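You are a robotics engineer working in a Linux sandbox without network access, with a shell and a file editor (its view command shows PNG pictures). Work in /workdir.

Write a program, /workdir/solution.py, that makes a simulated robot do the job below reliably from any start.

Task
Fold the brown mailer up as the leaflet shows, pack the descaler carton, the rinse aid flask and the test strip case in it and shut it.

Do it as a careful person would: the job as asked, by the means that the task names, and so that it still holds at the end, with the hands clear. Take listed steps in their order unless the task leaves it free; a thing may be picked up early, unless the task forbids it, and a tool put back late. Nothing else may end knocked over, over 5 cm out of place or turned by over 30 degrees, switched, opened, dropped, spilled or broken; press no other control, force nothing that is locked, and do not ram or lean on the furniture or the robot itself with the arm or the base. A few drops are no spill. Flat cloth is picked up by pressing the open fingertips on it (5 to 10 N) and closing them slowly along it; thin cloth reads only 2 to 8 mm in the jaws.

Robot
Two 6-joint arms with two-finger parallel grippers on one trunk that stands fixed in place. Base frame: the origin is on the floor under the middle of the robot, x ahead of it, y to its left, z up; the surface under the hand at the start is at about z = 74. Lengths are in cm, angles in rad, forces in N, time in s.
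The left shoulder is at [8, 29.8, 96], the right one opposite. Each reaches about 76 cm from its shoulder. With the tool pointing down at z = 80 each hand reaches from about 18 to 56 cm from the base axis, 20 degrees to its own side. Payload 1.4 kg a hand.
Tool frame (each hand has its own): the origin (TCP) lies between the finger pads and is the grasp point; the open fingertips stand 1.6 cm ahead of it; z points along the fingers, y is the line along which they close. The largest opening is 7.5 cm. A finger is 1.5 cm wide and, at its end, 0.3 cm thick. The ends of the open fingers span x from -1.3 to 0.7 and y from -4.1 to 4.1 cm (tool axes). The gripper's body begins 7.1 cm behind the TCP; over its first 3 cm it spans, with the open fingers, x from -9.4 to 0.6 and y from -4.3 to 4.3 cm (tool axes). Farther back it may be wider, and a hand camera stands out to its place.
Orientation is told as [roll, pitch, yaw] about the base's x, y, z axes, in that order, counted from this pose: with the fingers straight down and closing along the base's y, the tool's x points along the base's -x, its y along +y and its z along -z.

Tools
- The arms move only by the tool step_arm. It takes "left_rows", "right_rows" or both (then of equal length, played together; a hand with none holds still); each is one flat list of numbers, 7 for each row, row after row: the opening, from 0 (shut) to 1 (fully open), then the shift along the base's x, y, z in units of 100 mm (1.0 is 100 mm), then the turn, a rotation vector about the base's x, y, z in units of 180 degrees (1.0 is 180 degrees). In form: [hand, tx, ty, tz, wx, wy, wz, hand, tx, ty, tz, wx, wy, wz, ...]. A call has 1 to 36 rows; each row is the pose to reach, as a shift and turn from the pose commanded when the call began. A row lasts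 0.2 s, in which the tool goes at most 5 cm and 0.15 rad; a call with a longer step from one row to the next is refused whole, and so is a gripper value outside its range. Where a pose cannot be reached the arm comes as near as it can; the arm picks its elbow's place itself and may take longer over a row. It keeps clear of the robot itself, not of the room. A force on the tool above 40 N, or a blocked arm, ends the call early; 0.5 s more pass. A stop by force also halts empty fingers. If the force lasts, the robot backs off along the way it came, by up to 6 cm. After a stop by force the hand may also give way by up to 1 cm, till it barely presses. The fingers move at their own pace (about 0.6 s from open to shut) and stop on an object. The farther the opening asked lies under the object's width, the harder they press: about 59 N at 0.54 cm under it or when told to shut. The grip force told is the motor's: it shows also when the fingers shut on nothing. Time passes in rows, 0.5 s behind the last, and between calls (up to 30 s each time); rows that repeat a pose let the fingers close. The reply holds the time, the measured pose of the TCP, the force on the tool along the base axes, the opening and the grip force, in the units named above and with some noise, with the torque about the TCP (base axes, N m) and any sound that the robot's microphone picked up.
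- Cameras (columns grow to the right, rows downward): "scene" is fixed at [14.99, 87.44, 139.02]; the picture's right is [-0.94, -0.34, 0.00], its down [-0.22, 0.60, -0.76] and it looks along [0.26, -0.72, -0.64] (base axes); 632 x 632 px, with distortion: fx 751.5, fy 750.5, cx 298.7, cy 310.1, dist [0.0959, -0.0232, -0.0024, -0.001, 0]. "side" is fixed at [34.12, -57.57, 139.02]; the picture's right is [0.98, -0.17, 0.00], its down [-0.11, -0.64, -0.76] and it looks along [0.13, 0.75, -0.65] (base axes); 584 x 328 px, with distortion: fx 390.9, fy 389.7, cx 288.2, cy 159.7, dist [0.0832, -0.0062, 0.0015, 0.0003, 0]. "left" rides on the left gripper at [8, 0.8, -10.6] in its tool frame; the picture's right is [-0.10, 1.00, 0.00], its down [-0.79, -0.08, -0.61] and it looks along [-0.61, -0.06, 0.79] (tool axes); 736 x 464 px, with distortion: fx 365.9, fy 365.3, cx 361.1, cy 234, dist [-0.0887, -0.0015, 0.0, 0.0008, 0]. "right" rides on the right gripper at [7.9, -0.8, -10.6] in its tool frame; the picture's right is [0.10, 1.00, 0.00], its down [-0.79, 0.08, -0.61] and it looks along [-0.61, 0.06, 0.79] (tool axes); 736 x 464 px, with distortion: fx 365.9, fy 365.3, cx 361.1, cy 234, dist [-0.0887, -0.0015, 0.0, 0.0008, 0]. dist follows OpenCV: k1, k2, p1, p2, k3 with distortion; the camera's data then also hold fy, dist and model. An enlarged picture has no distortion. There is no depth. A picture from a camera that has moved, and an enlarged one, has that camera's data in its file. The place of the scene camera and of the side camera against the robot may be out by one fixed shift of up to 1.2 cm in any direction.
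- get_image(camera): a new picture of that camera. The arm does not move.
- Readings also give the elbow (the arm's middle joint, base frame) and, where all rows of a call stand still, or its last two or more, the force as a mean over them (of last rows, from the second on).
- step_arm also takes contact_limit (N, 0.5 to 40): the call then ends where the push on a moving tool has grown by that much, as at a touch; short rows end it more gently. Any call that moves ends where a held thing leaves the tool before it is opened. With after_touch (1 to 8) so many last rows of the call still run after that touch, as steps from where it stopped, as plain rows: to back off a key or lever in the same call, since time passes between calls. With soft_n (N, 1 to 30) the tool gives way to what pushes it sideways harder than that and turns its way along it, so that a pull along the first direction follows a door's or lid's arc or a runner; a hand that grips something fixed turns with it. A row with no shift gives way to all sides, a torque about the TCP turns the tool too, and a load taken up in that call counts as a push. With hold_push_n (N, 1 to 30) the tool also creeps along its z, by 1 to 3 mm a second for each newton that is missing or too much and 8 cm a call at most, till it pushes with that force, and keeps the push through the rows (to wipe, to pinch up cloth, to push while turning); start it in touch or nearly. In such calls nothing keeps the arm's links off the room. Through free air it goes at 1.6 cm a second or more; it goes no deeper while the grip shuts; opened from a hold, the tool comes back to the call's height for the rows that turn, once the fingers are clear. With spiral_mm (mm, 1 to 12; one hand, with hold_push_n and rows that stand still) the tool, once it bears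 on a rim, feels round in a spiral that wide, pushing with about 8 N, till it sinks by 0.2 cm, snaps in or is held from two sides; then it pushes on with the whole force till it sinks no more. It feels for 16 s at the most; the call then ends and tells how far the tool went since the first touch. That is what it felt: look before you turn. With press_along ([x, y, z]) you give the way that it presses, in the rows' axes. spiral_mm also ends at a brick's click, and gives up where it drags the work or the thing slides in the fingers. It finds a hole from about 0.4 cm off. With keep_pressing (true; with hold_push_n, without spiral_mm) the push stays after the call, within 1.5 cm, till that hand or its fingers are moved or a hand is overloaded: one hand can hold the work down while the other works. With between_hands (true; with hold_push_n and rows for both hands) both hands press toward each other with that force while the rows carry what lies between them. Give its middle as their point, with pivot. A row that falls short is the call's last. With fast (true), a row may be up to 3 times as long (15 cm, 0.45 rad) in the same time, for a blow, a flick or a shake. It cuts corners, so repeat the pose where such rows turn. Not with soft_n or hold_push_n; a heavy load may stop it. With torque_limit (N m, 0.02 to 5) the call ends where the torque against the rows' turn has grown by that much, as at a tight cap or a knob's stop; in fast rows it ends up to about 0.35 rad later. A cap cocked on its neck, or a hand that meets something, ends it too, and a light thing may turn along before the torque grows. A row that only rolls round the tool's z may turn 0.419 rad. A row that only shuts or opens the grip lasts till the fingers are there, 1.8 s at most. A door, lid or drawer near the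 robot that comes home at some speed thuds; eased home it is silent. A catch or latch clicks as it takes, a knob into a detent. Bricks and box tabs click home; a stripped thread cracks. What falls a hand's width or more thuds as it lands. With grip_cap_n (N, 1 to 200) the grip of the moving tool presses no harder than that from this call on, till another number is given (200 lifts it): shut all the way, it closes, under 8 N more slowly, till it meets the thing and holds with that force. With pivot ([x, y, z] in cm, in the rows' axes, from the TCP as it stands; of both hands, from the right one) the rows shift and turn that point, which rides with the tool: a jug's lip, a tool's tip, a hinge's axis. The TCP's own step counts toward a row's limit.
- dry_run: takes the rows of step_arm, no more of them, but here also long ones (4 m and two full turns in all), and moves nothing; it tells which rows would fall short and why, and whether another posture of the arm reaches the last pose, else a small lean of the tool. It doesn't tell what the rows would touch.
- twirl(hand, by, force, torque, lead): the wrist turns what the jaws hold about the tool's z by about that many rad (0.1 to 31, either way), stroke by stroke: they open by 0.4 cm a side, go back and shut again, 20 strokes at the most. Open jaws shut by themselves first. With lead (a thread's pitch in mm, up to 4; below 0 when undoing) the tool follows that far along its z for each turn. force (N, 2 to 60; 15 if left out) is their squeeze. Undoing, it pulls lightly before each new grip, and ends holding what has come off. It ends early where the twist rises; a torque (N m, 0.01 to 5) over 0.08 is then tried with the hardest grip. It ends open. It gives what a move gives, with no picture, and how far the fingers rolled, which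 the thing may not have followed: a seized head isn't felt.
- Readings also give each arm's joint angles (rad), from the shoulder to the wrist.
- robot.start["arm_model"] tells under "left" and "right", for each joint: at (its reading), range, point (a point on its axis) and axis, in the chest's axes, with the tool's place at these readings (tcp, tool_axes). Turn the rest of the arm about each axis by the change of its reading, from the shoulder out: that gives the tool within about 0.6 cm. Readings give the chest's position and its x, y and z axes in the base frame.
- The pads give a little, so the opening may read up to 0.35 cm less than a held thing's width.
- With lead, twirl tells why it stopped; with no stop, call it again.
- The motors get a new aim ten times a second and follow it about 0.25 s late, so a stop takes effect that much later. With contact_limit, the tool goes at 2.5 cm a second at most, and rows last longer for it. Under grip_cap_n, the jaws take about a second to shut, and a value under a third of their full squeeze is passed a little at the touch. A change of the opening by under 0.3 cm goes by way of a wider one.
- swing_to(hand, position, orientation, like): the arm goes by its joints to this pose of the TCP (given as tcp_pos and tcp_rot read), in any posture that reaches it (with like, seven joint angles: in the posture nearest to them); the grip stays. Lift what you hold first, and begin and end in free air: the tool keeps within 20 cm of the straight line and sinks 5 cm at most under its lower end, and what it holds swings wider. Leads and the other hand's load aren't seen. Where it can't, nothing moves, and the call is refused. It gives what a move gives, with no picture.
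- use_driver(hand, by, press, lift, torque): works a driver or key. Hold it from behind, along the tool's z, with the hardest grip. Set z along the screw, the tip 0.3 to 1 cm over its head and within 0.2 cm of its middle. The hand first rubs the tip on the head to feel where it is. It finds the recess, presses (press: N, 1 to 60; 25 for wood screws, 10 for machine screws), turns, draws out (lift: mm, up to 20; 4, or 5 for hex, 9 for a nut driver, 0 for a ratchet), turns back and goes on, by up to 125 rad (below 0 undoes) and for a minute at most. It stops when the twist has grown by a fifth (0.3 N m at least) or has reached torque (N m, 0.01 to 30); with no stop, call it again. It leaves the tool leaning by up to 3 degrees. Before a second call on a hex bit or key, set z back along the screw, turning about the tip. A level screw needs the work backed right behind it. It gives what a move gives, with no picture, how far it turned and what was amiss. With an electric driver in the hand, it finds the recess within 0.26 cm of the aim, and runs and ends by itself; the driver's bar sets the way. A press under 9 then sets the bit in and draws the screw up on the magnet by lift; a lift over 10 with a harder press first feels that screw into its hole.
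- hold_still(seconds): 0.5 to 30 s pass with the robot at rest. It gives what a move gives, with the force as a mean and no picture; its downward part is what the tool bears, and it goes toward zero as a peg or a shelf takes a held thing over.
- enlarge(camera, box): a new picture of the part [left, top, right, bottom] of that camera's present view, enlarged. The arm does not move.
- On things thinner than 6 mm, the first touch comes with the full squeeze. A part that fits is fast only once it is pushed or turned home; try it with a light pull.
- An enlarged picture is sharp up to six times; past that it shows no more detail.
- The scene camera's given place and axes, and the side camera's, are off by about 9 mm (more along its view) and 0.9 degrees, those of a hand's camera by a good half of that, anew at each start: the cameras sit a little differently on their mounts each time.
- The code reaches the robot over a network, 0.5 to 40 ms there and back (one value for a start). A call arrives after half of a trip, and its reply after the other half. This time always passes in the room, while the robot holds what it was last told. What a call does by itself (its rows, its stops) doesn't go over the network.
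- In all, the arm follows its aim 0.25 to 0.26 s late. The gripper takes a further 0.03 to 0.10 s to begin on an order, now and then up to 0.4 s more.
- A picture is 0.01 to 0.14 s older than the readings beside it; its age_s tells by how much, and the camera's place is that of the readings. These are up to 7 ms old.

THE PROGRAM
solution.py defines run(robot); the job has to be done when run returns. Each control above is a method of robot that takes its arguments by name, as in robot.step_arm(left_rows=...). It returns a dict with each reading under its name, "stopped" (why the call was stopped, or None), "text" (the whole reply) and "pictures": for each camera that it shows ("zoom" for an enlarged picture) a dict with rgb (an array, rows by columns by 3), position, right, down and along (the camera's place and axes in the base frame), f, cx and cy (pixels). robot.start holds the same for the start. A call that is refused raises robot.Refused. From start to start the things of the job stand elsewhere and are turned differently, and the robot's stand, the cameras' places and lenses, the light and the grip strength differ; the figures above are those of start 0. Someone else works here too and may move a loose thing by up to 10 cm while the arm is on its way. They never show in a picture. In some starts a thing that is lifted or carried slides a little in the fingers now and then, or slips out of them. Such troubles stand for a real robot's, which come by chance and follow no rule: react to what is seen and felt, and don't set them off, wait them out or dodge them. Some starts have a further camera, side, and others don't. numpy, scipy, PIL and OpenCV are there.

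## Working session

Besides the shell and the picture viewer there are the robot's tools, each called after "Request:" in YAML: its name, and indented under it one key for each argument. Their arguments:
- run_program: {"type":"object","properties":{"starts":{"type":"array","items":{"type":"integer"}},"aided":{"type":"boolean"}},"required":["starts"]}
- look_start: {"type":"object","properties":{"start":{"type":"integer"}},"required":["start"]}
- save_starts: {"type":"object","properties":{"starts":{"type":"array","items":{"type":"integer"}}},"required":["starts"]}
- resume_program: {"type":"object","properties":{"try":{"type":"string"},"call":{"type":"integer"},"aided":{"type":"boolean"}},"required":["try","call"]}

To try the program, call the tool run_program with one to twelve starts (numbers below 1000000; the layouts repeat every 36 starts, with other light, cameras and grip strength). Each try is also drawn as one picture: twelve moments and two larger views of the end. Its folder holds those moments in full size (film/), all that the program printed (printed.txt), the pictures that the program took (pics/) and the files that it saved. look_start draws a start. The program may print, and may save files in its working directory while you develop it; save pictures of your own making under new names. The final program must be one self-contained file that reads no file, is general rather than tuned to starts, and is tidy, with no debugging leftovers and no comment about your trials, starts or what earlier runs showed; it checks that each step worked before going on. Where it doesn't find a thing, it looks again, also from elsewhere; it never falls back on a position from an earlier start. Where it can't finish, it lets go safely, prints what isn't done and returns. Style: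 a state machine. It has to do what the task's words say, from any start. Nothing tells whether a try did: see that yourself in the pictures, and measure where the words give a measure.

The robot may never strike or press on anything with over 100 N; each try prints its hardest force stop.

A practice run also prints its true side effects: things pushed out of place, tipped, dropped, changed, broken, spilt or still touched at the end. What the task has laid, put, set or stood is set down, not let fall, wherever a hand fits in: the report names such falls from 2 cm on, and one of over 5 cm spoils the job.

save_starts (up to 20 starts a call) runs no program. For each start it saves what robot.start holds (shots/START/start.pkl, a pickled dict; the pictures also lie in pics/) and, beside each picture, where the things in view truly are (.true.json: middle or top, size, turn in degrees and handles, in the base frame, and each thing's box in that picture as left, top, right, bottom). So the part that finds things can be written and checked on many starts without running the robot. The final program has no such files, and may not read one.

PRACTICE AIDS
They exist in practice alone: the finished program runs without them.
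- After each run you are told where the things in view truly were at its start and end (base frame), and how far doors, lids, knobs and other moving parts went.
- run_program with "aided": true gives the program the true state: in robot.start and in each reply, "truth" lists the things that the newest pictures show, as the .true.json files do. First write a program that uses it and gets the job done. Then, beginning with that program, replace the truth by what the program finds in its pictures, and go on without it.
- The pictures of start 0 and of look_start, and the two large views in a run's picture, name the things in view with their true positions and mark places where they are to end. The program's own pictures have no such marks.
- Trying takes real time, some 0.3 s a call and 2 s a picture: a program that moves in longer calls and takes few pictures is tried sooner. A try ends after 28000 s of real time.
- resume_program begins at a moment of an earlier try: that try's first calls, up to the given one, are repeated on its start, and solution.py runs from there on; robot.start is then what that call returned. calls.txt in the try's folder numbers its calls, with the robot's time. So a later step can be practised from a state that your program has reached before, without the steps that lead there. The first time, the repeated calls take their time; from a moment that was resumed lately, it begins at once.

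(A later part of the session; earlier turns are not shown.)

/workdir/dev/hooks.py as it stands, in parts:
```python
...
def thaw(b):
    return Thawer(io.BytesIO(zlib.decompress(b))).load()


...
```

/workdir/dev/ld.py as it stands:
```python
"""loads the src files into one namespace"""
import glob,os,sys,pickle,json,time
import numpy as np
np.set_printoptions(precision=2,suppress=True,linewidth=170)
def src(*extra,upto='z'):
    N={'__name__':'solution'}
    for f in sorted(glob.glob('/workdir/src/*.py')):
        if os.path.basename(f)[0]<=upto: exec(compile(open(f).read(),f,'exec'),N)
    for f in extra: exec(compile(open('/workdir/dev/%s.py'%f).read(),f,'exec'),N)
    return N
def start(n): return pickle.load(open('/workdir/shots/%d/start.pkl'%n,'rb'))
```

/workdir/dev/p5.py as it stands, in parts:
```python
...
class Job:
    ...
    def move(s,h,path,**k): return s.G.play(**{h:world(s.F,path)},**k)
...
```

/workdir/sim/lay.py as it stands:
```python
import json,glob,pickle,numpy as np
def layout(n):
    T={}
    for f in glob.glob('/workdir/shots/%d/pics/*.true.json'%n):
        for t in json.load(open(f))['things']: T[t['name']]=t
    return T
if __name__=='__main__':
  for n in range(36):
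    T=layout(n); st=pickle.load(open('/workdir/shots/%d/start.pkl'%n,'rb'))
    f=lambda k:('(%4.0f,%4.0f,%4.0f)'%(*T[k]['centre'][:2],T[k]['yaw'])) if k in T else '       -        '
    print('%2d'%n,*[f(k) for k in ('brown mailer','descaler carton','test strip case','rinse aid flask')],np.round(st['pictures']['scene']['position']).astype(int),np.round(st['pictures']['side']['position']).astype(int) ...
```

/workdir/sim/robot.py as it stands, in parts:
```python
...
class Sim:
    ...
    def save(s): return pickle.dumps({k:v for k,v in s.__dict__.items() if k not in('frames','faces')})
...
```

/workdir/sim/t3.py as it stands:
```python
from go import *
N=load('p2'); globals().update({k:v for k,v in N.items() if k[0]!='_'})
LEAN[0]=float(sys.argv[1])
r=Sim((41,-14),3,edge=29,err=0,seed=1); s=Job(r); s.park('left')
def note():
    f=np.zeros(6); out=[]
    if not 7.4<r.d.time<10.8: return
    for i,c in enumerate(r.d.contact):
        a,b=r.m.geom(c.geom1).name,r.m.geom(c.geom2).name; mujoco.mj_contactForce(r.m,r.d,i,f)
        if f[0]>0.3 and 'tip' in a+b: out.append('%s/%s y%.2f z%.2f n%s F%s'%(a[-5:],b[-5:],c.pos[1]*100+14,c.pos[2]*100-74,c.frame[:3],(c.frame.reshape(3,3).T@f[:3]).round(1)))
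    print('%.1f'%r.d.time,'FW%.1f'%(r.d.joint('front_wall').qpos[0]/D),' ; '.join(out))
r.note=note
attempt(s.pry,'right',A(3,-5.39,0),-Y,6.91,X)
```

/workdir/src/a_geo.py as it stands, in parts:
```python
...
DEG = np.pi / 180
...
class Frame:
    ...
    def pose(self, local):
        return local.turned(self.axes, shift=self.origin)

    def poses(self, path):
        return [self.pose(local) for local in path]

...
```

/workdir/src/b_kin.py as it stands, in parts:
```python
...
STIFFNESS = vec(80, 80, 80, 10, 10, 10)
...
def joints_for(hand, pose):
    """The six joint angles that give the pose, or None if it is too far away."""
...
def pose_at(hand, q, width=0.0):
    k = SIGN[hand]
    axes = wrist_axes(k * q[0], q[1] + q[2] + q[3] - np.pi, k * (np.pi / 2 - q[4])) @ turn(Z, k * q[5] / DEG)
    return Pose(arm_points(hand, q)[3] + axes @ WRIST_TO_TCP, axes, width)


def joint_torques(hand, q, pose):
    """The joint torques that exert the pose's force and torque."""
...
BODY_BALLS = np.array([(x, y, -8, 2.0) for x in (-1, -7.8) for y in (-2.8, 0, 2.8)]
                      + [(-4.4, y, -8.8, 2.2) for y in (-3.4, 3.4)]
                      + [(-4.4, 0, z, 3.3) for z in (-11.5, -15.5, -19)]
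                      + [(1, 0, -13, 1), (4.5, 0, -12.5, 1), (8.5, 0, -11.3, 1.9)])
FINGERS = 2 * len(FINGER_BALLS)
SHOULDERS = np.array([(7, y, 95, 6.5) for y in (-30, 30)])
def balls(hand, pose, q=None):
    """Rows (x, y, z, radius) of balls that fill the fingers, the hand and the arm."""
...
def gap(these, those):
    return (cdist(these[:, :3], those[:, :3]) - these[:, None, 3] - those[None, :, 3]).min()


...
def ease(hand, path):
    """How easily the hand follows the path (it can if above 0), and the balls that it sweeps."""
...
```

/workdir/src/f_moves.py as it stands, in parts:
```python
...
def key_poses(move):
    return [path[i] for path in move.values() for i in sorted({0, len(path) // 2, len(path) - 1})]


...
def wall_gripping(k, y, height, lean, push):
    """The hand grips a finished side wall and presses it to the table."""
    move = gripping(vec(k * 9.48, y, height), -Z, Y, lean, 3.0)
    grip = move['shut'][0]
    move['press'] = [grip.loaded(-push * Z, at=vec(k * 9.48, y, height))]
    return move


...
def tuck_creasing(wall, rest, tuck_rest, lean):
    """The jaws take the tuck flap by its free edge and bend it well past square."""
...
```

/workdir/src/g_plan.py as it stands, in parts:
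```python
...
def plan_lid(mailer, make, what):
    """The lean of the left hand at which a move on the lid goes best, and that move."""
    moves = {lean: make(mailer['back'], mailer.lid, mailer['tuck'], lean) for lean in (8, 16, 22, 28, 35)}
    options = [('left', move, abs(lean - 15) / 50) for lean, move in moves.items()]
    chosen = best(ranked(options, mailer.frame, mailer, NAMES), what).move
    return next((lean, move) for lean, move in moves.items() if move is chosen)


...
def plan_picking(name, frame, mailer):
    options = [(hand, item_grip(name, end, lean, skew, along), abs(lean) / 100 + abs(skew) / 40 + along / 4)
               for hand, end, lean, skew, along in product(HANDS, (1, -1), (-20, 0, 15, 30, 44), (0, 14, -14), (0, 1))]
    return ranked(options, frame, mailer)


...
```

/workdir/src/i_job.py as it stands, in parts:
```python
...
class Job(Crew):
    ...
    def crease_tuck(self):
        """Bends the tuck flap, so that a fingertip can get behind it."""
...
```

```bash
cd /workdir; f() { grep -v "settle\|>reach\|>park" | sed 's/  */ /g; s/\. / /g; s/\.\]/]/g; s/\[ /[/g; s/-0 /0 /g; s/ | $//; s/^ //' | cut -c1-190; }; echo == 4; awk '$1>=376 && $1<=386' runs/074_start4/log.txt | f; echo == 8;  awk '$1>=468 && $1<=497' runs/074_start8/log.txt | f | grep -v "look\|off"; echo == 0; awk '$1>=566 && $1<=590' runs/074_start0/log.txt | f | grep -v "look\|off"; grep "off (" runs/074_start0/log.txt | grep -n "lw" | head -3 | cut -c1-150; awk '$1>=315 && $1<=670' runs/074_start0/log.txt | grep -o "^ *[0-9]* t *[0-9]*  *look [a-z_>]*\|lw[0-9]*" | paste - - | awk '{print $1, $NF}' | uniq -f1 | tr '\n' ';'
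```

```text
== 4
376 t 572 twist_ears>begin:238 l e[0.2 -0.7 -1.7] F[-5 -1 14] w3.44 | F93 lfe19
381 t 578 twist_ears>shut_on:239 l e[-0.2 0.1 0.3] F[-1 -2 1] w0.20 | F87
382 t 583 twist_ears:241 l e[0.6 0.2 0.2] F[1 3 2] w0.20 | lfe156
383 t 589 wait 5.0
384 t 591 twist_ears:243 l e[0.3 0.4 0.2] F[1 4 1] w0.20 | lfe94
385 t 593 twist_ears>let_go:244 l e[-0.2 -0.3 0.3] F[0 -1 -2] w1.91 | lfe91
386 t 597 twist_ears>let_go:245 r e[0 -0.6 -0.4] F[0 0 -0] w7.47
386 t 597 STATE inspect
== 8
468 t 731 pick>over_item:342 r e[0.1 0 0 ] F[0 1 1] w7.50
470 t 733 pick>over_item:342 r e[-0.1 0 -1.3] F[-2 2 15] w7.49
475 t 738 shift>pick:342 r e[-1.1 1.5 -1.4] F[-2 1 12] w3.21 | carton[18.5, -23.0, 74.9] y27 t0
475 t 738 SETBACK
475 t 738 STATE recover
476 t 741 recover>set_down:18 r e[0.3 -0.3 0.2] F[0 -1 -1] w4.09 | carton[18.7, -23.4, 74.9] y27 t0
476 t 741 STATE inspect
480 t 744 item descaler carton 18.9 -22.4 25 true [18.7, -23.4, 74.9]
480 t 744 STATE pack descaler carton
480 t 744 STATE shift descaler carton
483 t 751 SETBACK
483 t 751 STATE recover
483 t 751 STATE inspect
487 t 755 item rinse aid flask 40.7 34.8 -12 true [40.9, 32.7, 75.0]
487 t 755 item descaler carton 19.8 -22.0 28 true [18.7, -23.4, 74.9]
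487 t 755 STATE pack descaler carton
487 t 755 STATE shift descaler carton
490 t 761 pick>over_item:342 r e[-0.1 0.3 -0.1] F[0 -1 1] w7.49
492 t 762 pick>over_item:342 r e[-0.2 0.1 0 ] F[0 1 1] w7.49
495 t 766 shift>pick:342 r e[-0.1 0.4 0 ] F[-2 2 1] w5.10 | carton[18.5, -23.7, 74.9] y35 t0
496 t 767 shift>pick:342 r e[0.3 -0.4 0.4] F[0 0 -2] w5.10 | carton[19.2, -23.3, 77.6] y35 t2
== 0
568 t 873 pick>over_item:369 l e[0.1 0.1 0.2] F[-1 -2 2] w7.52
570 t 875 pick>over_item:369 l e[-0.1 0.1 0.2] F[0 0 1] w7.52
573 t 878 pack>pick:369 l e[-0.2 0.2 0.1] F[1 1 -1] w4.56 | flask[35.4, 48.9, 75.0] y-140 t0
574 t 880 pack>pick:369 l e[0.2 -0.5 0 ] F[0 0 -1] w4.18 | flask[36.0, 49.6, 75.0] y-144 t0
575 t 881 ** stopped in row 3 (left hand): the held thing left the tool
577 t 882 SETBACK
577 t 882 STATE recover
578 t 884 recover>set_down:18 l e[0.4 -0.3 0.1] F[0 -1 -0] w1.01
578 t 884 STATE inspect
582 t 889 STATE find rinse aid flask
586 t 896 item rinse aid flask 36.6 51.2 -142 true [36.0, 49.6, 75.0]
586 t 896 STATE inspect
25: 333 t 470        off (-0.02 -0.04 0.1) lw3   | 
26: 345 t 502        off (0.33 0.11 0.5) lw3 rw3   | 
27: 350 t 506        off (0.55 0.08 0.5) lw3 rw3   | 
320 lw105;324 lw104;333 lw105;lw3 inspect;lw105 lw3;350 lw105;lw3 inspect;lw105 hold>begin;lw105 twist_ears>begin;lw105 lw2;385 lw105;lw2 inspect;lw105 lw2;404 lw105;lw2 twist_ears>begin;lw105 lw2;425 lw102;439 lw103;452 lw104;456 lw102;464 lw104;486 lw103;508 lw102;528 lw103;565 lw104;lw3 inspect;lw104 lw2;611 lw104;630 lw103;656 lw104;lw89 lw89;
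```

```bash
cd /workdir; cat /tmp/t3.py; cat sim/st.py; ls sim dev; sed -n '/^def find_item/,$p' src/c_eye.py
```

```text
from st import *
N=make(); N['OPT'].update(fine=['tuck_in'])
S,j=stage(N,'built',(37.5,5),-10,more={'right lid wing':float(sys.argv[1]) if sys.argv[1:] else 92},log='/tmp/o.txt')
j.packed=list(N['ITEMS']); j.story=[]
j.step(('crease_tuck',)); S.frames=[]; j.step(('tuck_in',))
S.frames=S.frames[1:7]+S.frames[8:17]; S.film('view/s.png',views=((-90,0),),cols=5,n=15,W=300,H=260,span=36,at=(0,5,12))
"""stage(name, ...) -> (S, job): the offline model in a prepared state"""
from off import *
import model
HANDS=('left','right')
def angles(name):
    a={}
    if name!='flat': a.update({'front wall':85,'right lid wing':102,'left lid wing':102})
    if name in('back','ears','side','built'): a.update({'back wall':(77,86),'lid':-83,'right lid wing':96})
    if name in('ears','side','built'):
        for h in HANDS: a.update({h+' front ear':90,h+' back ear':88})
    for h in {'side':['right'],'built':HANDS}.get(name,[]):
        a.update({'back wall':(90,86),h+' back ear':90,h+' outer wall':(90,53),h+' wall top':(90,58),h+' inner wall':(90,65)})
    return a
def stage(N,name,c=(39.5,0),yaw=-90,log='/dev/stdout',noise=None,more={},**k):
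    items={}
    if name=='built': model.ITEMS['descaler carton']=((8.5,5,1.8),0.15,'.9 .4 .1 1'); items={'descaler carton':(c[0],c[1],yaw)}
    S=Sim(c,yaw,items,**k)
    if items: S.d.qpos[S.m.jnt_qposadr[S.m.body('descaler_carton').jntadr[0]]+2]+=0.0032
    S.set_angles({**angles(name),**more}); sides={'side':['right'],'built':HANDS}.get(name,[])
    for h in sides: S.d.eq_active[S.m.equality(h+'_latch').id]=1
    j=N['job'](S,0,log,noise); j.locked=set(sides)
    for h in HANDS: j.restart(h,7.5)
    j.look(()); j.park_both()
    return S,j
dev:
base.py
build.py
draw.py
e1.py
e10.py
e11.py
e12.py
e13.py
e14.py
e15.py
e16.py
e17.py
e18.py
e19.py
e2.py
e20.py
e21.py
e22.py
e23.py
e24.py
e25.py
e26.py
e27.py
e28.py
e29.py
e3.py
e30.py
e31.py
e32.py
e33.py
e34.py
e4.py
e5.py
e6.py
e7.py
e8.py
e9.py
ed.py
f1.py
folds.py
hooks.py
ideal.py
kin.py
ld.py
lg
mk.py
mont.py
p1.py
p2.py
p3.py
p4.py
p5.py
survey.py
t.py
tap.py
v1.py
vb.py
x1.py

sim:
cal.py
fing.py
go.py
lay.py
model.py
model_old.py
off.py
outline.py
robot.py
run
st.py
t1.py
t10.py
t11.py
t12.py
t2.py
t3.py
t4.py
t5.py
t6.py
t7.py
t8.py
t9.py
top.py
def find_item(view, name):
    """The frame of the patch that looks most like the item, and from 0 to 1 how well it was seen."""
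    colour = item_colour(view, name)
    fits = [fit_item(view, name, colour, place) for place in patches_of(view, colour) if on_table(view, place)]
    return max(((frame, agreement * shown) for frame, agreement, shown in fits if agreement > 0.5),
               key=lambda each: each[1], default=(None, 0.0))


def follow_item(view, name, known):
    """The frame of an item that is expected near a known frame and may be partly out of the picture; or None."""
    frame, agreement, shown = fit_item(view, name, item_colour(view, name), known.origin)
    if agreement < 0.55 or shown < 0.19:
        return None
    return Frame(*frame.origin[:2], known.yaw + wrap(2 * (frame.yaw - known.yaw)) / 2)


def shows_inside(view, name, frame):
    """Whether the item's colour is seen through the opening of a box with this frame."""
    opening, middle = np.zeros(view.card.shape, np.uint8), frame.points(3 * Z)
    view.paint(opening, frame.points([(x, y, WALL) for x in (-9, 9) for y in (-5, 5)]))
    return (item_colour(view, name) * opening).sum() * (norm(middle - view.place) / view.f) ** 2 > 4
```

```bash
cd /workdir; sed -n '72,87p' runs/074_start3/calls.txt | cut -c1-120; ls runs/074_start3/pics | grep png | sed -n '38,56p' | tr '\n' ' '; sed -n '/^def item_colour/,/^def find_item/p' src/c_eye.py; sed -n '/^class View/,/^class Fit/p' src/c_eye.py
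```

```text
72 103.5 s get_image
73 106.5 s step_arm
74 111.3 s step_arm
75 111.3 s get_image
76 113.1 s step_arm
77 117.8 s step_arm
78 117.8 s get_image
79 117.8 s get_image
80 117.9 s get_image
81 120.9 s step_arm
82 125.5 s step_arm
83 125.5 s get_image
84 127.1 s step_arm
85 127.1 s get_image
86 128.3 s step_arm
87 129.0 s swing_to
103_right.png 110_scene.png 111_left.png 112_right.png 116_right.png 118_scene.png 119_left.png 120_right.png 122_right.png 124_right.png 132_scene.png 133_left.png 134_right.png 137_right.png 140_scene.png 141_left.png 142_right.png def item_colour(view, name):
    """From 0 to 1, how well each pixel has the item's colour."""
    colour = ITEMS[name][1].astype(np.float32)
    depth = view.chroma @ colour / (colour @ colour)
    astray = np.abs(view.chroma @ (colour[::-1] * (1, -1)).astype(np.float32)) / (colour @ colour)
    least = 0.6 if colour[0] > 0 else 0.35
    return np.clip((depth - least) / 0.15, 0, 1) * np.clip(2 - astray / (0.03 + 0.07 * np.abs(depth)), 0, 1) * view.inside


def patches_of(view, colour):
    """Rough places of the patches of a colour that have about the size of an item."""
    patches = cv2.morphologyEx((colour > 0.5).astype(np.uint8), cv2.MORPH_CLOSE, np.ones((5, 5)))
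    _, _, sizes, middles = cv2.connectedComponentsWithStats(patches)
    places = view.on_level(middles[1:], TABLE + 1.4)
    areas = sizes[1:, 4] * (np.linalg.norm(places - view.place, axis=1) / view.f) ** 2
    return [place for area, place in zip(areas, places) if 4 < area < 70 and 12 < place[0] < 85
            and abs(place[1]) < 60 and (place - view.place) @ view.axes[:, 2] > 0]


def fit_item(view, name, colour, near):
    """The item's frame near a rough place, how well it fits the picture, and the share of it in plain view."""
    size, _, (half, start, end) = ITEMS[name]
    label = np.array([(x, y, size[2]) for x in (-half, half) for y in (start, end)])
    scale = view.f / norm(near - view.place)
    left, top = np.clip(np.nan_to_num(view.pixels(near)) - 9 * scale, 0, np.array(view.card.shape[::-1]) - 9).astype(int)
    window = np.s_[top:top + int(18 * scale), left:left + int(18 * scale)]
    lettering = cv2.getStructuringElement(cv2.MORPH_ELLIPSE, (2 * int(0.35 * scale) + 1,) * 2)
    colour = cv2.morphologyEx(colour[window].astype(np.float32), cv2.MORPH_CLOSE, lettering)
    evidence = colour - (1 - colour) * view.clear[window]

    def coloured(values):
        frame, canvas = Frame(*values), np.zeros(view.card.shape, np.uint8)
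        view.paint(canvas, item_corners(name, frame))
        view.paint(canvas, frame.points(label), 0)
        return canvas[window]

    def score(values):
        canvas = coloured(values)
        return cv2.mean(evidence, canvas)[0] * cv2.countNonZero(canvas)

    starts = [(*Frame(*near[:2], yaw).points(0.3 * (start + end) * Y)[:2], yaw) for yaw in range(0, 360, 15)]
    starts.sort(key=score)
    values, _ = max((climb(score, first, (0.8, 0.8, 10), 4) for first in starts[-3:]), key=lambda result: result[1])
    frame, canvas = Frame(*values), coloured(values)
    agreement = (colour * canvas).sum() / max(np.maximum(colour, canvas * view.clear[window]).sum(), 1)
    spots = frame.points(np.array(list(product(np.linspace(-0.6, 0.6, 5), (-0.6, 0, 0.6), (1,)))) * size)
    return frame, agreement, lookup(view.clear, view.pixels(spots)[None]).mean()


def bare_table(view, points):
    """For each point, 1 where the view shows the grey table, -1 where it shows something else, else 0."""
    pixels = view.pixels(points)[None]
    grey = np.abs(lookup(view.chroma, pixels)[0, :, 0]) < 0.08
    return np.where(lookup(view.clear, pixels)[0] > 0.99, 2 * grey - 1, 0)


def on_table(view, place):
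    ring = Frame(*place[:2], 0).points([(7 * cos(angle), 7 * sin(angle), 0) for angle in range(0, 360, 10)])
    around = bare_table(view, ring)
    return (around > 0).sum() > 0.6 * (around < 0).sum()


def find_item(view, name):
class View:
    """A picture without distortion or colour cast, and the pose of its camera."""

    def __init__(self, picture):
        rows, columns = picture['rgb'].shape[:2]
        self.place = np.asarray(picture['position'], float)
        self.axes = np.array([picture['right'], picture['down'], picture['along']], float).T
        self.f, self.centre = picture['f'], vec(picture['cx'] + 24, picture['cy'] + 24)
        lens = np.array([(self.f, 0, picture['cx']), (0, picture.get('fy', self.f), picture['cy']), (0, 0, 1)])
        plain = np.array([(self.f, 0, self.centre[0]), (0, self.f, self.centre[1]), (0, 0, 1)])
        maps = cv2.initUndistortRectifyMap(lens, np.asarray(picture.get('dist', np.zeros(5)), float), None, plain,
                                           (columns + 48, rows + 48), cv2.CV_32FC1)
        self.inside = (maps[0] > 1) & (maps[0] < columns - 2) & (maps[1] > 1) & (maps[1] < rows - 2)
        rgb = cv2.remap(picture['rgb'].astype(np.float32), *maps, cv2.INTER_LINEAR, borderMode=cv2.BORDER_REPLICATE)
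        logs = np.log(cv2.GaussianBlur(rgb, (0, 0), 0.7) + 12)
        self.light = logs.mean(2)
        chroma = logs[..., :1] - logs[..., :0:-1]
        self.chroma = chroma - neutral_colour(chroma).astype(np.float32)
        warmth = self.chroma @ (CARD_COLOUR / (CARD_COLOUR @ CARD_COLOUR)).astype(np.float32)
        tint = np.abs(self.chroma[..., 1] - 0.39 * self.chroma[..., 0])
        self.card = np.clip(warmth / 0.9, 0, 1) * np.clip(3 - tint / 0.05, 0, 1) * np.clip(6 - 3 * warmth, 0, 1)
        self.clear = self.inside.astype(np.float32)

    def pixels(self, points):
        local = (points - self.place) @ self.axes
        depth = np.where(local[..., 2:] > 1, local[..., 2:], np.nan)
        return self.centre + self.f * local[..., :2] / depth

    def pixel_rates(self, points, normals):
        """How far a pixel moves along its normal for each cm that its point moves along x, y and z."""
        local = (points - self.place) @ self.axes
        rates = np.c_[normals, -(normals * local[:, :2]).sum(1) / local[:, 2]] * self.f / local[:, 2:]
        return rates @ self.axes.T

    def on_level(self, pixels, height):
        rays = np.c_[(pixels - self.centre) / self.f, np.ones(len(pixels))] @ self.axes.T
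        return self.place + rays * (height - self.place[2]) / rays[:, 2:]

    def paint(self, canvas, corners, value=1, shrink=1):
        """Fills the picture of a convex body's corners, cut off close before the camera."""
        local = (corners - self.place) @ self.axes
        near = local[:, 2] < 2
        if near.all():
            return
        if near.any():
            cuts = [a + (b - a) * (2 - a[2]) / (b[2] - a[2]) for a in local[near] for b in local[~near]]
            local = np.vstack([local[~near], cuts])
        pixels = (self.centre + self.f * local[:, :2] / local[:, 2:] + 0.5) / shrink - 0.5
        cv2.fillConvexPoly(canvas, cv2.convexHull((pixels * 8).astype(np.int32)), value, shift=3)

    def mask_robot(self, own, poses, joints, slack):
        """Marks where the hands and arms may hide the table; `own` is the hand that bears the camera."""
        hidden = np.zeros(self.card.shape, np.uint8)
        for hand, pose in poses.items():
            parts = [(part + (0, pose.width / 2, 0)) * (1, k, 1) for part in FINGER_PARTS for k in (1, -1)]
            for part in parts + [CARRIAGE]:
                self.paint(hidden, pose.place + part @ pose.axes.T)
            if hand != own:
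                for ball in balls(hand, pose, joints[hand])[FINGERS:]:
                    self.paint(hidden, ball[:3] + (ball[3] + 0.8) * BALL_CORNERS)
        hidden = cv2.dilate(hidden, cv2.getStructuringElement(cv2.MORPH_ELLIPSE, (2 * slack + 1,) * 2))
        self.clear = (self.inside & (hidden == 0)).astype(np.float32)

    def evidence(self):
        """From +1 where the picture shows card to -1 where it surely shows none."""
        signed = 2 * self.card - 1
        return np.where(self.clear > 0, signed, np.maximum(signed, 0) * self.inside)


BALL_CORNERS = np.array([corner / norm(corner) for corner in np.array(list(product((-1, 0, 1), repeat=3))) if corner.any()])
CELL = 0.7
GRID = np.stack([*np.meshgrid(np.arange(0, 95, CELL), np.arange(-70, 70, CELL)), np.full((200, 136), TABLE)], -1)


def find_blank(views):
    """The flat blank's frame, and the share of its outline that the views bear out."""
    evidence = sum(lookup(view.evidence(), view.pixels(GRID)) for view in views)
    evidence = np.clip(evidence, -1, 1)
    best = (-np.inf, None)
    for yaw in range(-180, 180, 4):
        shape = np.zeros((101, 101), np.uint8)
        for outline in OUTLINES:
            corners = outline @ turn(Z, yaw)[:2, :2].T / CELL + 50
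            cv2.fillConvexPoly(shape, (corners * 8).astype(np.int32), 1, shift=3)
        rim = cv2.dilate(shape, np.ones((9, 9))) - shape
        score = cv2.filter2D(evidence, -1, (shape - 0.7 * rim).astype(np.float32), borderType=cv2.BORDER_CONSTANT)
        score /= shape.sum() + 0.7 * rim.sum()
        cell = np.unravel_index(score.argmax(), score.shape)
        if score[cell] > best[0]:
            best = (score[cell], Frame(*GRID[cell][:2], yaw))
    return best[1], best[0]


def edge_samples(spacing=0.5):
    """Points on the panels' cut edges, creases and slots: panel, place, outward direction, and 1 for a crease."""
    rows = []

    def add(i, outline, kind_of):
        for a, b in zip(outline, np.roll(outline, -1, axis=0)):
            count = max(1, int(norm(b - a) / spacing))
            outward = (b - a)[::-1] * (1, -1) / norm(b - a)
            for part in (np.arange(count) + 0.5) / count:
                point = a + (b - a) * part
                if kind_of(point, outward) is not None:
                    rows.append((i, *point, *outward, kind_of(point, outward)))

    for i, name in enumerate(NAMES):
        def kind_of(point, outward):
            beyond = BORDERS[..., :2] @ (point + 0.05 * outward) + BORDERS[..., 2]
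            touching = np.flatnonzero(beyond.max(1) < 0)
            notch = name == 'front' and abs(point[0]) < 1.2 and outward[1] < 0
            tab = name.endswith('inner') and abs(point[0]) > 24 and 1.5 < abs(point[1]) < 4.1
            if notch or tab or any(PARENT[j] == i for j in touching):
                return None
            return int(PARENT[i] in touching)
        add(i, OUTLINES[i], kind_of)
    for sx, sy in product((1, -1), repeat=2):
        add(0, np.array(flipped([(9.1, 1.7), (9.1, 3.95), (9.55, 3.95), (9.55, 1.7)], sx, sy)), lambda *_: 0)
    rows = np.array(rows)
    return rows[:, 0].astype(int), rows[:, 1:3], rows[:, 3:5], rows[:, 5] > 0


EDGE_PANEL, EDGE_PLACE, EDGE_OUTWARD, EDGE_IS_CREASE = edge_samples()


def silhouette(view, mailer, shrink):
    canvas = np.zeros((view.card.shape[0] // shrink, view.card.shape[1] // shrink), np.uint8)
    for i in range(len(NAMES)):
        view.paint(canvas, mailer.corners(i), shrink=shrink)
    return canvas


class Edges:
    """The mailer's edges that a view should show: their points, pixels and outward normals."""

    def __init__(self, view, mailer):
        chosen = np.flatnonzero(~EDGE_IS_CREASE | (np.abs(mailer.angles[EDGE_PANEL]) > 28))
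        panel, axes = EDGE_PANEL[chosen], mailer.axes[EDGE_PANEL[chosen]]
        points = mailer.origins[panel] + np.einsum('nij,nj->ni', axes[..., :2], EDGE_PLACE[chosen])
        outward = np.einsum('nij,nj->ni', axes[..., :2], EDGE_OUTWARD[chosen])
        sight = points - view.place
        sight /= np.linalg.norm(sight, axis=1)[:, None]
        across = np.cross(np.cross(outward, axes[..., 2]), sight)
        breadth = np.linalg.norm(across, axis=1)
        across *= (np.sign((across * outward).sum(1) + 1e-9) / (breadth + 1e-9))[:, None]
        crease = EDGE_IS_CREASE[chosen]
        points = points + across * (CARD / 2 * np.abs((across * axes[..., 2]).sum(1)))[:, None]
        pixels = view.pixels(points)
        seen = (breadth > 0.3) & (lookup(view.clear, pixels[None])[0] > 0.99)
        seen[seen] = ~mailer.hides(view.place, points[seen] - 0.35 * sight[seen])
        self.panel, self.points, self.pixels, self.crease = panel[seen], points[seen], pixels[seen], crease[seen]
        normals = across[seen] @ view.axes[:, :2]
        self.normals = normals / np.linalg.norm(normals, axis=1)[:, None]
        self.length = np.minimum(0.5 * breadth[seen] * view.f / np.linalg.norm(self.points - view.place, axis=1), 10)
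        self.free = np.zeros(len(self.panel), bool)
        if seen.any():
            beside = lookup(silhouette(view, mailer, 1), (self.pixels + 4 * self.normals)[None])[0]
            self.free = (beside == 0) | (self.panel == 0) & (np.abs(EDGE_PLACE[chosen][seen, 0]) < 9.6)

    def strength(self, view, reach):
        """How much the picture looks like each edge at the offsets -reach .. reach along its normal."""
        line = self.pixels[:, None] + self.normals[:, None] * np.arange(-reach - 2, reach + 3)[None, :, None]
        card, light, clear = (lookup(image, line) for image in (view.card, view.light, view.clear))
        fall = (card[:, :-4] + card[:, 1:-3] - card[:, 3:-1] - card[:, 4:]) / 2
        step = np.abs(light[:, 1:-3] - light[:, 3:-1]) / 0.3 * np.minimum(card[:, :-4], card[:, 4:])
        within = np.maximum(np.minimum(step, 0.5 + 0.1 * step), fall)
        return np.where(self.free[:, None], fall, within) * (np.minimum(clear[:, :-4], clear[:, 4:]) > 0.99)


def peaks(strength, reach):
    """The offset and the height of the best peak in each row, nearer ones preferred."""
    offsets = np.arange(-reach, reach + 1)
    best = np.clip((strength * np.exp(-0.7 * (offsets / reach) ** 2)).argmax(1), 1, 2 * reach - 1)
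    before, top, after = (strength[np.arange(len(best)), best + shift] for shift in (-1, 0, 1))
    return offsets[best] + np.clip((before - after) / np.minimum(before - 2 * top + after, -1e-6) / 2, -1, 1), top


def robust_step(rates, offsets, weights, width, prior, current):
    """The change of the unknowns that best explains the offsets, and its information matrix."""
    step = np.zeros(rates.shape[1])
    for scale in np.linspace(1.0, 0.45, 5) * width:
        trust = weights / (1 + ((offsets - rates @ step) / scale) ** 2) ** 2
        information = rates.T @ (rates * trust[:, None])
        step = np.linalg.solve(information + np.diag(prior), rates.T @ (trust * offsets) - prior * current)
    return step, information


def climb(score, start, steps, rounds):
    """Walks uphill along each unknown in turn, with ever smaller steps."""
    best, top = np.array(start, float), score(start)
    for size in 0.5 ** np.arange(rounds):
        for _ in range(6):
            before = top
            for i, sign in product(np.flatnonzero(steps), (1, -1)):
                trial = best.copy()
                trial[i] += sign * size * steps[i]
                value = score(trial)
                if value > top:
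                    best, top = trial, value
            if top == before:
                break
    return best, top


class Fit:
```

```bash
cd /workdir; ls runs/074_start3/pics | grep png | tr '\n' ' '; python3 - <<'E'
from PIL import Image
import glob
fs=sorted(glob.glob('runs/074_start3/pics/*right.png'))
print(fs[-16:])
E
```

```text
000_left.png 000_right.png 000_scene.png 000_side.png 003_scene.png 004_left.png 005_right.png 009_left.png 012_left.png 014_left.png 017_left.png 019_left.png 021_left.png 025_right.png 028_right.png 030_right.png 032_right.png 035_right.png 037_right.png 042_scene.png 043_left.png 044_right.png 046_right.png 048_right.png 062_scene.png 063_left.png 064_right.png 066_right.png 069_right.png 085_scene.png 086_left.png 087_right.png 091_right.png 095_scene.png 096_left.png 097_right.png 101_right.png 103_right.png 110_scene.png 111_left.png 112_right.png 116_right.png 118_scene.png 119_left.png 120_right.png 122_right.png 124_right.png 132_scene.png 133_left.png 134_right.png 137_right.png 140_scene.png 141_left.png 142_right.png ['runs/074_start3/pics/064_right.png', 'runs/074_start3/pics/066_right.png', 'runs/074_start3/pics/069_right.png', 'runs/074_start3/pics/087_right.png', 'runs/074_start3/pics/091_right.png', 'runs/074_start3/pics/097_right.png', 'runs/074_start3/pics/101_right.png', 'runs/074_start3/pics/103_right.png', 'runs/074_start3/pics/112_right.png', 'runs/074_start3/pics/116_right.png', 'runs/074_start3/pics/120_right.png', 'runs/074_start3/pics/122_right.png', 'runs/074_start3/pics/124_right.png', 'runs/074_start3/pics/134_right.png', 'runs/074_start3/pics/137_right.png', 'runs/074_start3/pics/142_right.png']
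```

```bash
cd /workdir; python3 - <<'E'
from PIL import Image
fs=['091','101','103','116']
im=Image.new('RGB',(1104,696))
for i,f in enumerate(fs):
    im.paste(Image.open(f'runs/074_start3/pics/{f}_right.png').resize((552,348)),((i%2)*552,(i//2)*348))
im.save('view/s.png')
E
```

```text
(no output)
```

View /workdir/view/s.png

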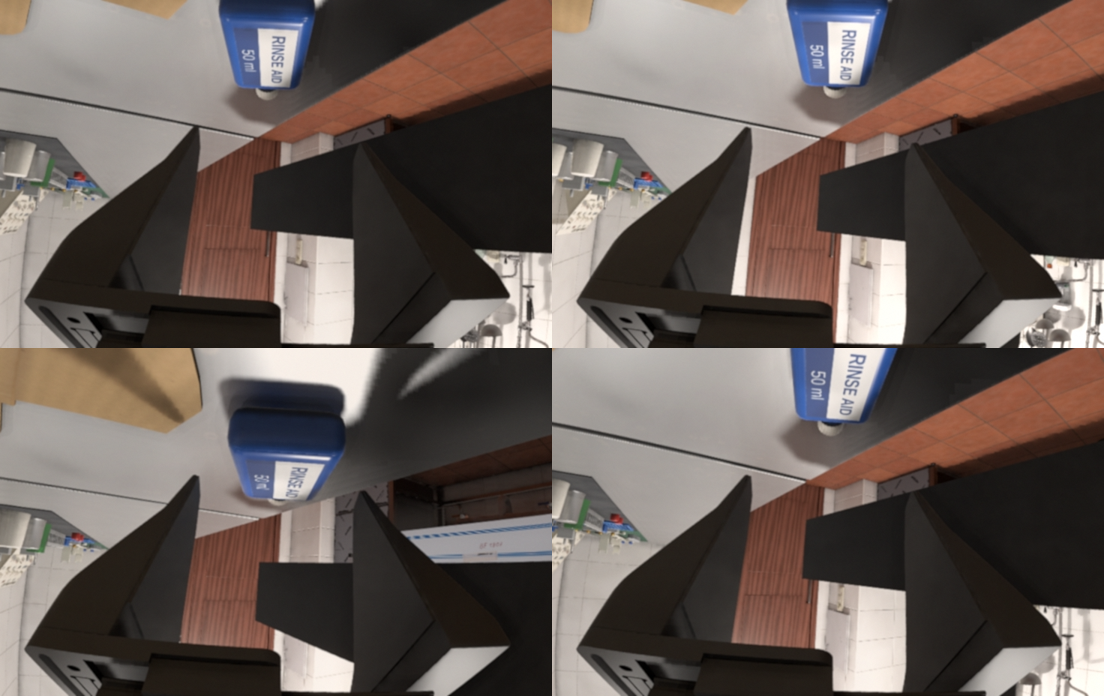

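```bash
cd /workdir; cat sim/off.py | head -70; ls runs/074_start3/*.pkl | tail -22 | tr '\n' ' '; cat dev/ideal.py
```

```text
"""runs the final-style code in the offline model, with the truth in place of the cameras"""
import sys; sys.path.insert(0,'/workdir/sim')
import os
from robot import Sim,fk,ik,K as OLDK
from ld import *
from lay import layout
def swing_to(s,hand,position,orientation,like):
    s.qt[hand]=np.delete(like,2); s.cmd[hand]=fk(hand,s.qt[hand]); s.advance(0.5); return s.reply(None)
Sim.swing_to=swing_to
def make(*extra):
    N=src('hooks',*extra); g=N
    class Off(N['Dev']):
        def checkpoint(self,*a): pass
        def record(self,*a,**k): pass
        def view(self,camera): return None
        def look(self,cameras,reach=1,doubted=()):
            self.mailer,self.shapes=self.true_mailer(),[]; self.log('  look',self.caller(),g['mailer_text'](self.mailer))
            if self.noise is not None: self.mailer=g['Mailer'](g['Frame'](*(self.mailer.frame.origin[:2]+self.noise[:2]),self.mailer.frame.yaw+self.noise[2]),self.mailer.angles)
            return True
        def play(self,paths,**k):
            try: super().play(paths,**k)
            finally:
                S=self.robot._r; S.snap(self.caller()[-28:]); H={k:v for k,v in S.hits.items() if v[2]>0.5}
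                if H: self.log('        hits','; '.join('%s/%s %.0fN'%(*k,v[2]) for k,v in H.items()))
                S.hits={}
        def survey(self):
            for h in g['HANDS']: self.restart(h,self.width(h))
            self.look(()); self.note_items(())
            self.table=g['Table']([g['View'](p) for p in start(self.n0)['pictures'].values()],self.mailer.outline()+[g['item_corners'](k,f) for k,f in self.items.items()])
            self.flat_room=self.table.room_while_flat(self.mailer,g['first_flap'](self.mailer))
        def note_items(self,views,names=g['ITEMS']):
            for k in names:
                if k in self.robot.truth: self.items[k]=g['find_item'](None,k)[0]
    def job(S,n0=0,log='/dev/stdout',noise=None):
        N['OPT']['log']=log; j=Off(S); j.n0=n0; j.story=[]; j.noise=noise
        N['find_item']=lambda view,name,floor=0:(g['Frame'](*j.robot.truth[name]['centre'][:2],j.robot.truth[name]['yaw']),1.0)
        N['follow_item']=lambda view,name,known:(lambda f:g['Frame'](*f.origin[:2],known.yaw+g['wrap'](2*(f.yaw-known.yaw))/2))(N['find_item'](view,name)[0]); N['shows_inside']=lambda *a:True
        return j
    N['job']=job; return N
def sim_for(n,**k):
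    T=layout(n); m=T['brown mailer']
    return Sim(m['centre'][:2],m['yaw'],{k:(*T[k]['centre'][:2],T[k]['yaw']) for k in ('descaler carton','rinse aid flask','test strip case')},**k)
if __name__=='__main__':
    N=make(); n=int(sys.argv[1]); S=sim_for(n); j=N['job'](S,n,'/tmp/off%d.txt'%n); t0=time.time()
    try: j.work()
    finally: print(*j.story,'t',j.robot.t,'wall',time.time()-t0)
runs/074_start3/cp_0075_inspect.pkl runs/074_start3/cp_0075_recover.pkl runs/074_start3/cp_0080_shift_rinse_aid_flask.pkl runs/074_start3/cp_0087_recover.pkl runs/074_start3/cp_0088_inspect.pkl runs/074_start3/cp_0093_shift_rinse_aid_flask.pkl runs/074_start3/cp_0096_inspect.pkl runs/074_start3/cp_0096_recover.pkl runs/074_start3/cp_0100_shift_rinse_aid_flask.pkl runs/074_start3/cp_0106_recover.pkl runs/074_start3/cp_0107_inspect.pkl runs/074_start3/cp_0112_shift_rinse_aid_flask.pkl runs/074_start3/cp_0115_inspect.pkl runs/074_start3/cp_0115_recover.pkl runs/074_start3/look_0036.pkl runs/074_start3/look_0053.pkl runs/074_start3/look_0072.pkl runs/074_start3/look_0080.pkl runs/074_start3/look_0093.pkl runs/074_start3/look_0100.pkl runs/074_start3/look_0112.pkl runs/074_start3/look_0119.pkl """the state machine in a world where every move works: finds planning gaps and crashes"""
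import sys,traceback; sys.path.insert(0,'/workdir/sim')
from ld import *
from lay import layout
N=src(); globals().update(N)
class R:
    class Refused(Exception): pass
class Ideal(Job):
    def __init__(s,n):
        r=R(); r.start=start(n); super().__init__(r); s.T=layout(n); s.t=0; s.story=[]
        s.true={k:Frame(*s.T[k]['centre'][:2],s.T[k]['yaw']) for k in ITEMS}
        N['find_item']=lambda view,name,floor=0:(s.true[name],1.0) if name in s.true else (None,0)
        N['follow_item']=lambda view,name,known:(lambda f:Frame(*f.origin[:2],known.yaw+wrap(2*(f.yaw-known.yaw))/2))(s.true[name])
        N['shows_inside']=lambda *a:True
        s.w=1; s.met=[]
    def send(s,rows):
        s.t+=0.5+0.2*max(map(len,rows.values()))
        for h,p in rows.items():
            s.arm[h].told=p[-1]; s.reading=dict(s.reading); s.reading[h+'_joint angles']=np.insert(joints_for(h,s.goal(h)),2,0)
    def call(s,control,**k): s.t+=k.get('seconds',0.5)
    def width(s,h): return s.w
    def settle(s,*a): pass
    def bearing(s,h): return False
    def trim(s,*a): pass
    def check_pinch(s): pass
    def check_load(s,name,hand): s.held=name
    def view(s,c): return None
    def look(s,*a): s.shapes=[]; s.views=[None]; s.t+=1; return True
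    def lock(s,side,leave): s.clicks+=1; super().lock(side,leave)
    def set_down(s,hand):
        if s.held in s.items: s.true[s.held]=s.items[s.held]
        else: s.true.pop(s.held,None)
        s.w=0.5; super().set_down(hand); s.w=1
    def drag(s,name):
        c=plan_dragging(name,s.items[name],s.mailer); f=s.items[name]
        super().drag(name); s.true[name]=Frame(*(f.origin+f.axes@(c.move['pull'][-1].place-c.move['down'][-1].place)*0.85)[:2],f.yaw)
    def survey(s):
        for h in HANDS: s.restart(h,7.5)
        s.mailer=Mailer(Frame(*s.T['brown mailer']['centre'][:2],s.T['brown mailer']['yaw'])); s.items=dict(s.true)
        s.table=Table([View(p) for p in s.robot.start['pictures'].values()],s.mailer.outline()+[item_corners(k,f) for k,f in s.items.items()])
        s.flat_room=s.table.room_while_flat(s.mailer,first_flap(s.mailer))
    def step(s,state):
        if state[0] not in('inspect','recover'): s.story.append(state[0][:5]+''.join('.'+''.join(w[0] for w in x.split()) for x in state[1:]))
        if s.mailer: s.met.append((state,np.r_[s.mailer.frame.origin[:2],s.mailer.frame.yaw],dict(zip(NAMES,s.mailer.angles))))
        a=super().step(state)
        if a==('recover',): s.story.append('!')
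        return a
for n in map(int,sys.argv[1:]):
    j=Ideal(n); t0=time.time()
    import io,contextlib; b=io.StringIO()
    try:
        with contextlib.redirect_stdout(b): j.work()
    except Exception: traceback.print_exc()
    pickle.dump(j.met,open('/tmp/ideal_%d.pkl'%n,'wb'))
    st=' '.join(j.story).replace('twist.r twist.l pry.ri roll.r pry.li roll.l','SIDES').replace('pack.dc pack.tsc pack.raf','PACK').replace('pack.tsc pack.dc pack.raf','PACK').replace('carry creas tuck_','LID')
    for f in('f','rw','lw'): st=st.replace('pry.%s fold.%s'%(f,f),f.upper())
    print(n,st,'t%.0f cpu%.0f'%(j.t,time.time()-t0),'|',b.getvalue().replace('The mailer is packed and shut.','OK').replace('\n','; ')[:400],flush=True)
```

```bash
cd /workdir; cat sim/ld.py dev/ld.py 2>/dev/null | head -30; cat > /tmp/a1.py <<'E'
from ld import *
N=src('hooks'); globals().update(N)
cp=thaw(open('/workdir/runs/074_start3/cp_0080_shift_rinse_aid_flask.pkl','rb').read()); d=cp['data']
name='rinse aid flask'; fr=d['items'][name]; m=d['mailer']
g=plan_picking(name,fr,m)
for c in g[:6]:
    p=fr.pose(c.move['down'][0]); q=joints_for(c.hand,p); b=balls(c.hand,p,q)
    low,hand=b[:-3],b[:FINGERS+len(BODY_BALLS)]
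    pl=(np.hypot(np.maximum(low[:,0]-15,0),np.maximum(low[:,2]-89,0))-low[:,3])
    print(c.hand,round(c.score,2),p.place,p.axes[:,2],p.axes[:,0],q,'plat',pl.min().round(1),pl.argmin(),b[pl.argmin()],'sh',gap(hand,SHOULDERS).round(1),'trunk',(b[:,0]-b[:,3]).round(0)[-10:])
print(d['calibration'].offsets['right']/DEG)
print()
for s in (1,0,2,4,8):
    import glob
    cp=thaw(open(glob.glob('/workdir/runs/074_start%d/cp_*crease_tuck.pkl'%s)[0],'rb').read()); m=cp['data']['mailer']; off=cp['data']['calibration'].offsets
    H=m.frame.pose(wall_gripping(1,-2.3,4.9,42,7)['press'][0]); 
    def read(h,p):
        q=joints_for(h,p); q=q+joint_torques(h,q,p)/STIFFNESS-off[h]; return balls(h,pose_at(h,q,p.width),q)
    lean,mv=plan_lid(m,tuck_creasing,'')
    print(s,lean,[round(gap(balls('right',H),balls('left',p)),1) for p in m.frame.poses(mv['fold'])],[round(gap(read('right',H),read('left',p)),1) for p in m.frame.poses(mv['fold'])])
    a,b=balls('right',H),balls('left',m.frame.pose(mv['fold'][-1])); D=cdist(a[:,:3],b[:,:3])-a[:,None,3]-b[None,:,3]; print(np.unravel_index(D.argmin(),D.shape))
    for ln in (0,8,22,28,35):
        mv=tuck_creasing(m['back'],m.lid,m['tuck'],ln); print('   ',ln,round(ease('left',m.frame.poses(key_poses(mv)))[0],2),round(gap(balls('right',H),balls('left',m.frame.pose(mv['fold'][-1]))),1),end='')
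    print()
E
sim/run /tmp/a1.py
```

```text
"""loads the src files into one namespace"""
import glob,os,sys,pickle,json,time
import numpy as np
np.set_printoptions(precision=2,suppress=True,linewidth=170)
def src(*extra,upto='z'):
    N={'__name__':'solution'}
    for f in sorted(glob.glob('/workdir/src/*.py')):
        if os.path.basename(f)[0]<=upto: exec(compile(open(f).read(),f,'exec'),N)
    for f in extra: exec(compile(open('/workdir/dev/%s.py'%f).read(),f,'exec'),N)
    return N
def start(n): return pickle.load(open('/workdir/shots/%d/start.pkl'%n,'rb'))
left 0.49 [23.25 26.77 76.17] [-0.13  0.32 -0.94] [-0.36  0.87  0.34] [ 0.53  0.48  2.4   0.55  1.78 -0.62] plat 2.9 7 [20.06 22.32 80.02  2.2 ] sh 7.2 trunk [27. 24. 24. 23. 22. 21. 19. 14. 11.  8.]
left 0.45 [23.34 26.82 76.17] [-0.2   0.27 -0.94] [-0.56  0.76  0.34] [ 0.45  0.51  2.33  0.61  1.73 -0.46] plat 4.0 23 [20.89 30.14 89.7   1.9 ] sh 6.5 trunk [29. 27. 26. 25. 24. 22. 21. 15. 12.  9.]
left 0.34 [22.77 27.92 76.25] [ 0.  0. -1.] [-0.38  0.92  0.  ] [ 0.32  0.18  2.67  0.29  1.57 -0.86] plat 1.8 7 [19.01 24.85 80.85  2.2 ] sh 7.3 trunk [25. 20. 19. 18. 17. 15. 14.  8.  7.  5.]
left 0.15 [22.96 27.75 76.17] [-0.2   0.27 -0.94] [-0.56  0.76  0.34] [ 0.42  0.5   2.36  0.59  1.74 -0.49] plat 3.7 23 [20.51 31.06 89.7   1.9 ] sh 6.2 trunk [29. 26. 26. 25. 23. 22. 21. 15. 12.  9.]
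right 0.14 [23.71 25.67 76.22] [-0.27  0.64 -0.72] [ 0.28 -0.66 -0.69] [ 1.16  1.09  1.17  0.3   1.05 -0.64] plat 2.7 3 [19.55 24.08 83.29  1.8 ] sh 7.9 trunk [25. 21. 20. 19. 17. 16. 14. 12.  9.  7.]
left 0.11 [22.87 27.69 76.17] [-0.13  0.32 -0.94] [-0.36  0.87  0.34] [ 0.5   0.46  2.43  0.53  1.79 -0.64] plat 2.5 7 [19.68 23.25 80.02  2.2 ] sh 6.9 trunk [27. 24. 23. 23. 21. 20. 19. 13. 11.  8.]
[ 0.52  0.56 -0.84  0.91  1.34  2.5 ]

1 22 [np.float64(18.6), np.float64(14.2), np.float64(7.5), np.float64(1.2)] [np.float64(18.7), np.float64(15.3), np.float64(8.8), np.float64(1.4)]
(np.int64(15), np.int64(13))
    0 -2.46 -0.9    8 -1.6 0.1    22 1.0 1.2    28 1.0 1.8    35 1.0 2.9
0 22 [np.float64(18.6), np.float64(14.1), np.float64(7.5), np.float64(1.1)] [np.float64(19.3), np.float64(16.2), np.float64(9.7), np.float64(1.9)]
(np.int64(15), np.int64(13))
    0 -2.55 -0.9    8 -1.64 0.1    22 1.0 1.1    28 1.0 1.8    35 1.0 2.8
2 22 [np.float64(18.6), np.float64(14.2), np.float64(7.5), np.float64(1.2)] [np.float64(19.4), np.float64(16.6), np.float64(10.6), np.float64(1.8)]
(np.int64(15), np.int64(13))
    0 -2.46 -0.8    8 -1.62 0.2    22 1.0 1.2    28 1.0 1.8    35 1.0 2.9
4 22 [np.float64(18.5), np.float64(14.1), np.float64(7.4), np.float64(1.1)] [np.float64(19.2), np.float64(16.2), np.float64(10.0), np.float64(1.7)]
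(np.int64(15), np.int64(13))
    0 -2.6 -1.0    8 -1.7 0.0    22 1.0 1.1    28 1.0 1.7    35 1.0 2.8
8 22 [np.float64(18.7), np.float64(14.2), np.float64(7.5), np.float64(1.2)] [np.float64(18.6), np.float64(15.7), np.float64(9.5), np.float64(1.2)]
(np.int64(15), np.int64(13))
    0 -2.26 -0.7    8 -1.38 0.3    22 1.0 1.2    28 1.0 1.8    35 1.0 2.9
```

```bash
cd /workdir; grep -n "friction\|noslip\|impratio\|cone\|solref" sim/model.py sim/robot.py | cut -c1-220 | head -20; sed -n '1,200p' sim/robot.py | grep -n "def \|cap" | cut -c1-170; grep -n "mass\|ITEMS" sim/model.py | cut -c1-200 | head
```

```text
sim/model.py:38:        if par: s+='pos="%s"><joint name="%s" axis="%d %d 0" range="%d %d" damping="%g" armature="1e-4" stiffness="%g" solreflimit="0.004 1" solimplimit="0.99 0.999 0.001"/>'%(C(pv[0]-p0[0],pv[1]-p0[1],0)
sim/model.py:40:        s+='<geom name="%s" type="mesh" mesh="%s" density="170" friction="%g" rgba=".76 .6 .4 1"/>'%(k,k,mu_c)
sim/model.py:46:        g='priority="1" solimp="0.97 0.998 0.0004" contype="%d" conaffinity="%d" rgba="%s" friction="%g"'%(ct,ca,'.25 .25 .3 1' if sg>0 else '.32 .25 .25 1',mu_f)
sim/model.py:47:        J=lambda i,ax,fr,kd:'<joint name="%s%d" axis="%s" frictionloss="%g" damping="%g" armature="0.03" solreffriction="0.004 1" solimpfriction="0.999 0.9999 0.001"/>'%(h,i,V(ax),fr,kd)
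sim/model.py:61:        eq+='<joint joint1="%s_f1" joint2="%s_f-1" solref="0.004 1" solimp="0.99 0.999 0.001"/>'%(h,h)
sim/model.py:62:    its=''.join('<body name="%s" pos="%s" euler="0 0 %g"><freejoint/><geom name="%s" type="box" size="%s" mass="%g" friction="0.5" rgba="%s"/></body>'%(n.replace(' ','_'),C(x,y,74+ITEMS[n][0][2]/2),a,n.re
sim/model.py:67:        eq+='<connect name="%s_latch" site1="%s_a" site2="%s_b" active="false" solref="0.01 1"/>'%(s,s,s)
sim/model.py:69:    return f'''<mujoco><compiler angle="degree"/><option timestep="0.002" integrator="implicitfast" cone="elliptic" impratio="20"><flag multiccd="enable"/></option>
sim/model.py:70:<default><geom solref="0.008 1.2" solimp="0.98 0.995 0.001" conaffinity="7"/></default><asset>{''.join(asset)}</asset>
sim/model.py:71:<worldbody><geom name="look" type="box" contype="0" conaffinity="0" pos="{C(edge+40,0,72)}" size="{C(40,70,2)}" rgba=".45 .46 .48 1"/><geom name="table" type="plane" pos="0 0 .74" size="1 1 1" friction="{
11:    def __init__(s,c=(40,0),yaw=-90,items={},edge=22,seed=None,err=0,stiff=1,**kw):
24:    def set_angles(s,a):
28:    def crease(s,dt):
39:    def q(s,h): return s.d.qpos[s.qa[h]]-s.off[h]
40:    def wrench(s,h):
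43:    def advance(s,T,q1=None):
53:    def note(s):
63:    def report(s):
66:    def truth(s):
73:    def reply(s,stopped,text=''):
80:    def step_arm(s,left_rows=None,right_rows=None,grip_cap_n=None,**kw):
88:            if grip_cap_n: s.m.actuator_forcerange[s.ca[h]+6]=(-2*min(59,grip_cap_n),118)
103:    def hold_still(s,seconds):
106:    def get_image(s,camera): return dict(truth=s.truth(),pictures={camera:None})
107:    def snap(s,tag=''): s.frames.append((s.d.geom_xpos.copy(),s.d.geom_xmat.copy(),'%s t%.1f'%(tag,s.d.time),s.d.body('base').xpos.copy(),s.d.body('base').xmat.copy()
108:    def save(s): return pickle.dumps({k:v for k,v in s.__dict__.items() if k not in('frames','faces')})
109:    def load(s,b): s.__dict__.update(pickle.loads(b)); s.frames=[]
110:    def hulls(s):
123:    def draw(s,fr,az,el,span=44,W=400,H=300,at=(0,0,8),yaw=None):
142:    def film(s,out,views=((25,30),),cols=4,n=None,**kw):
26:ITEMS={'descaler carton':((8.5,5,1.8),0.05,'.9 .4 .1 1'),'rinse aid flask':((9.1,4.6,2),0.06,'.1 .25 .8 1'),'test strip case':((7.6,4.4,1.6),0.03,'.05 .55 .5 1')}
48:        I=lambda m:'<inertial pos="0 0 0" mass="%g" diaginertia="%s"/>'%(m,V([m*2e-3]*3))
62:    its=''.join('<body name="%s" pos="%s" euler="0 0 %g"><freejoint/><geom name="%s" type="box" size="%s" mass="%g" friction="0.5" rgba="%s"/></body>'%(n.replace(' ','_'),C(x,y,74+ITEMS[n][0][2]/2)
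```

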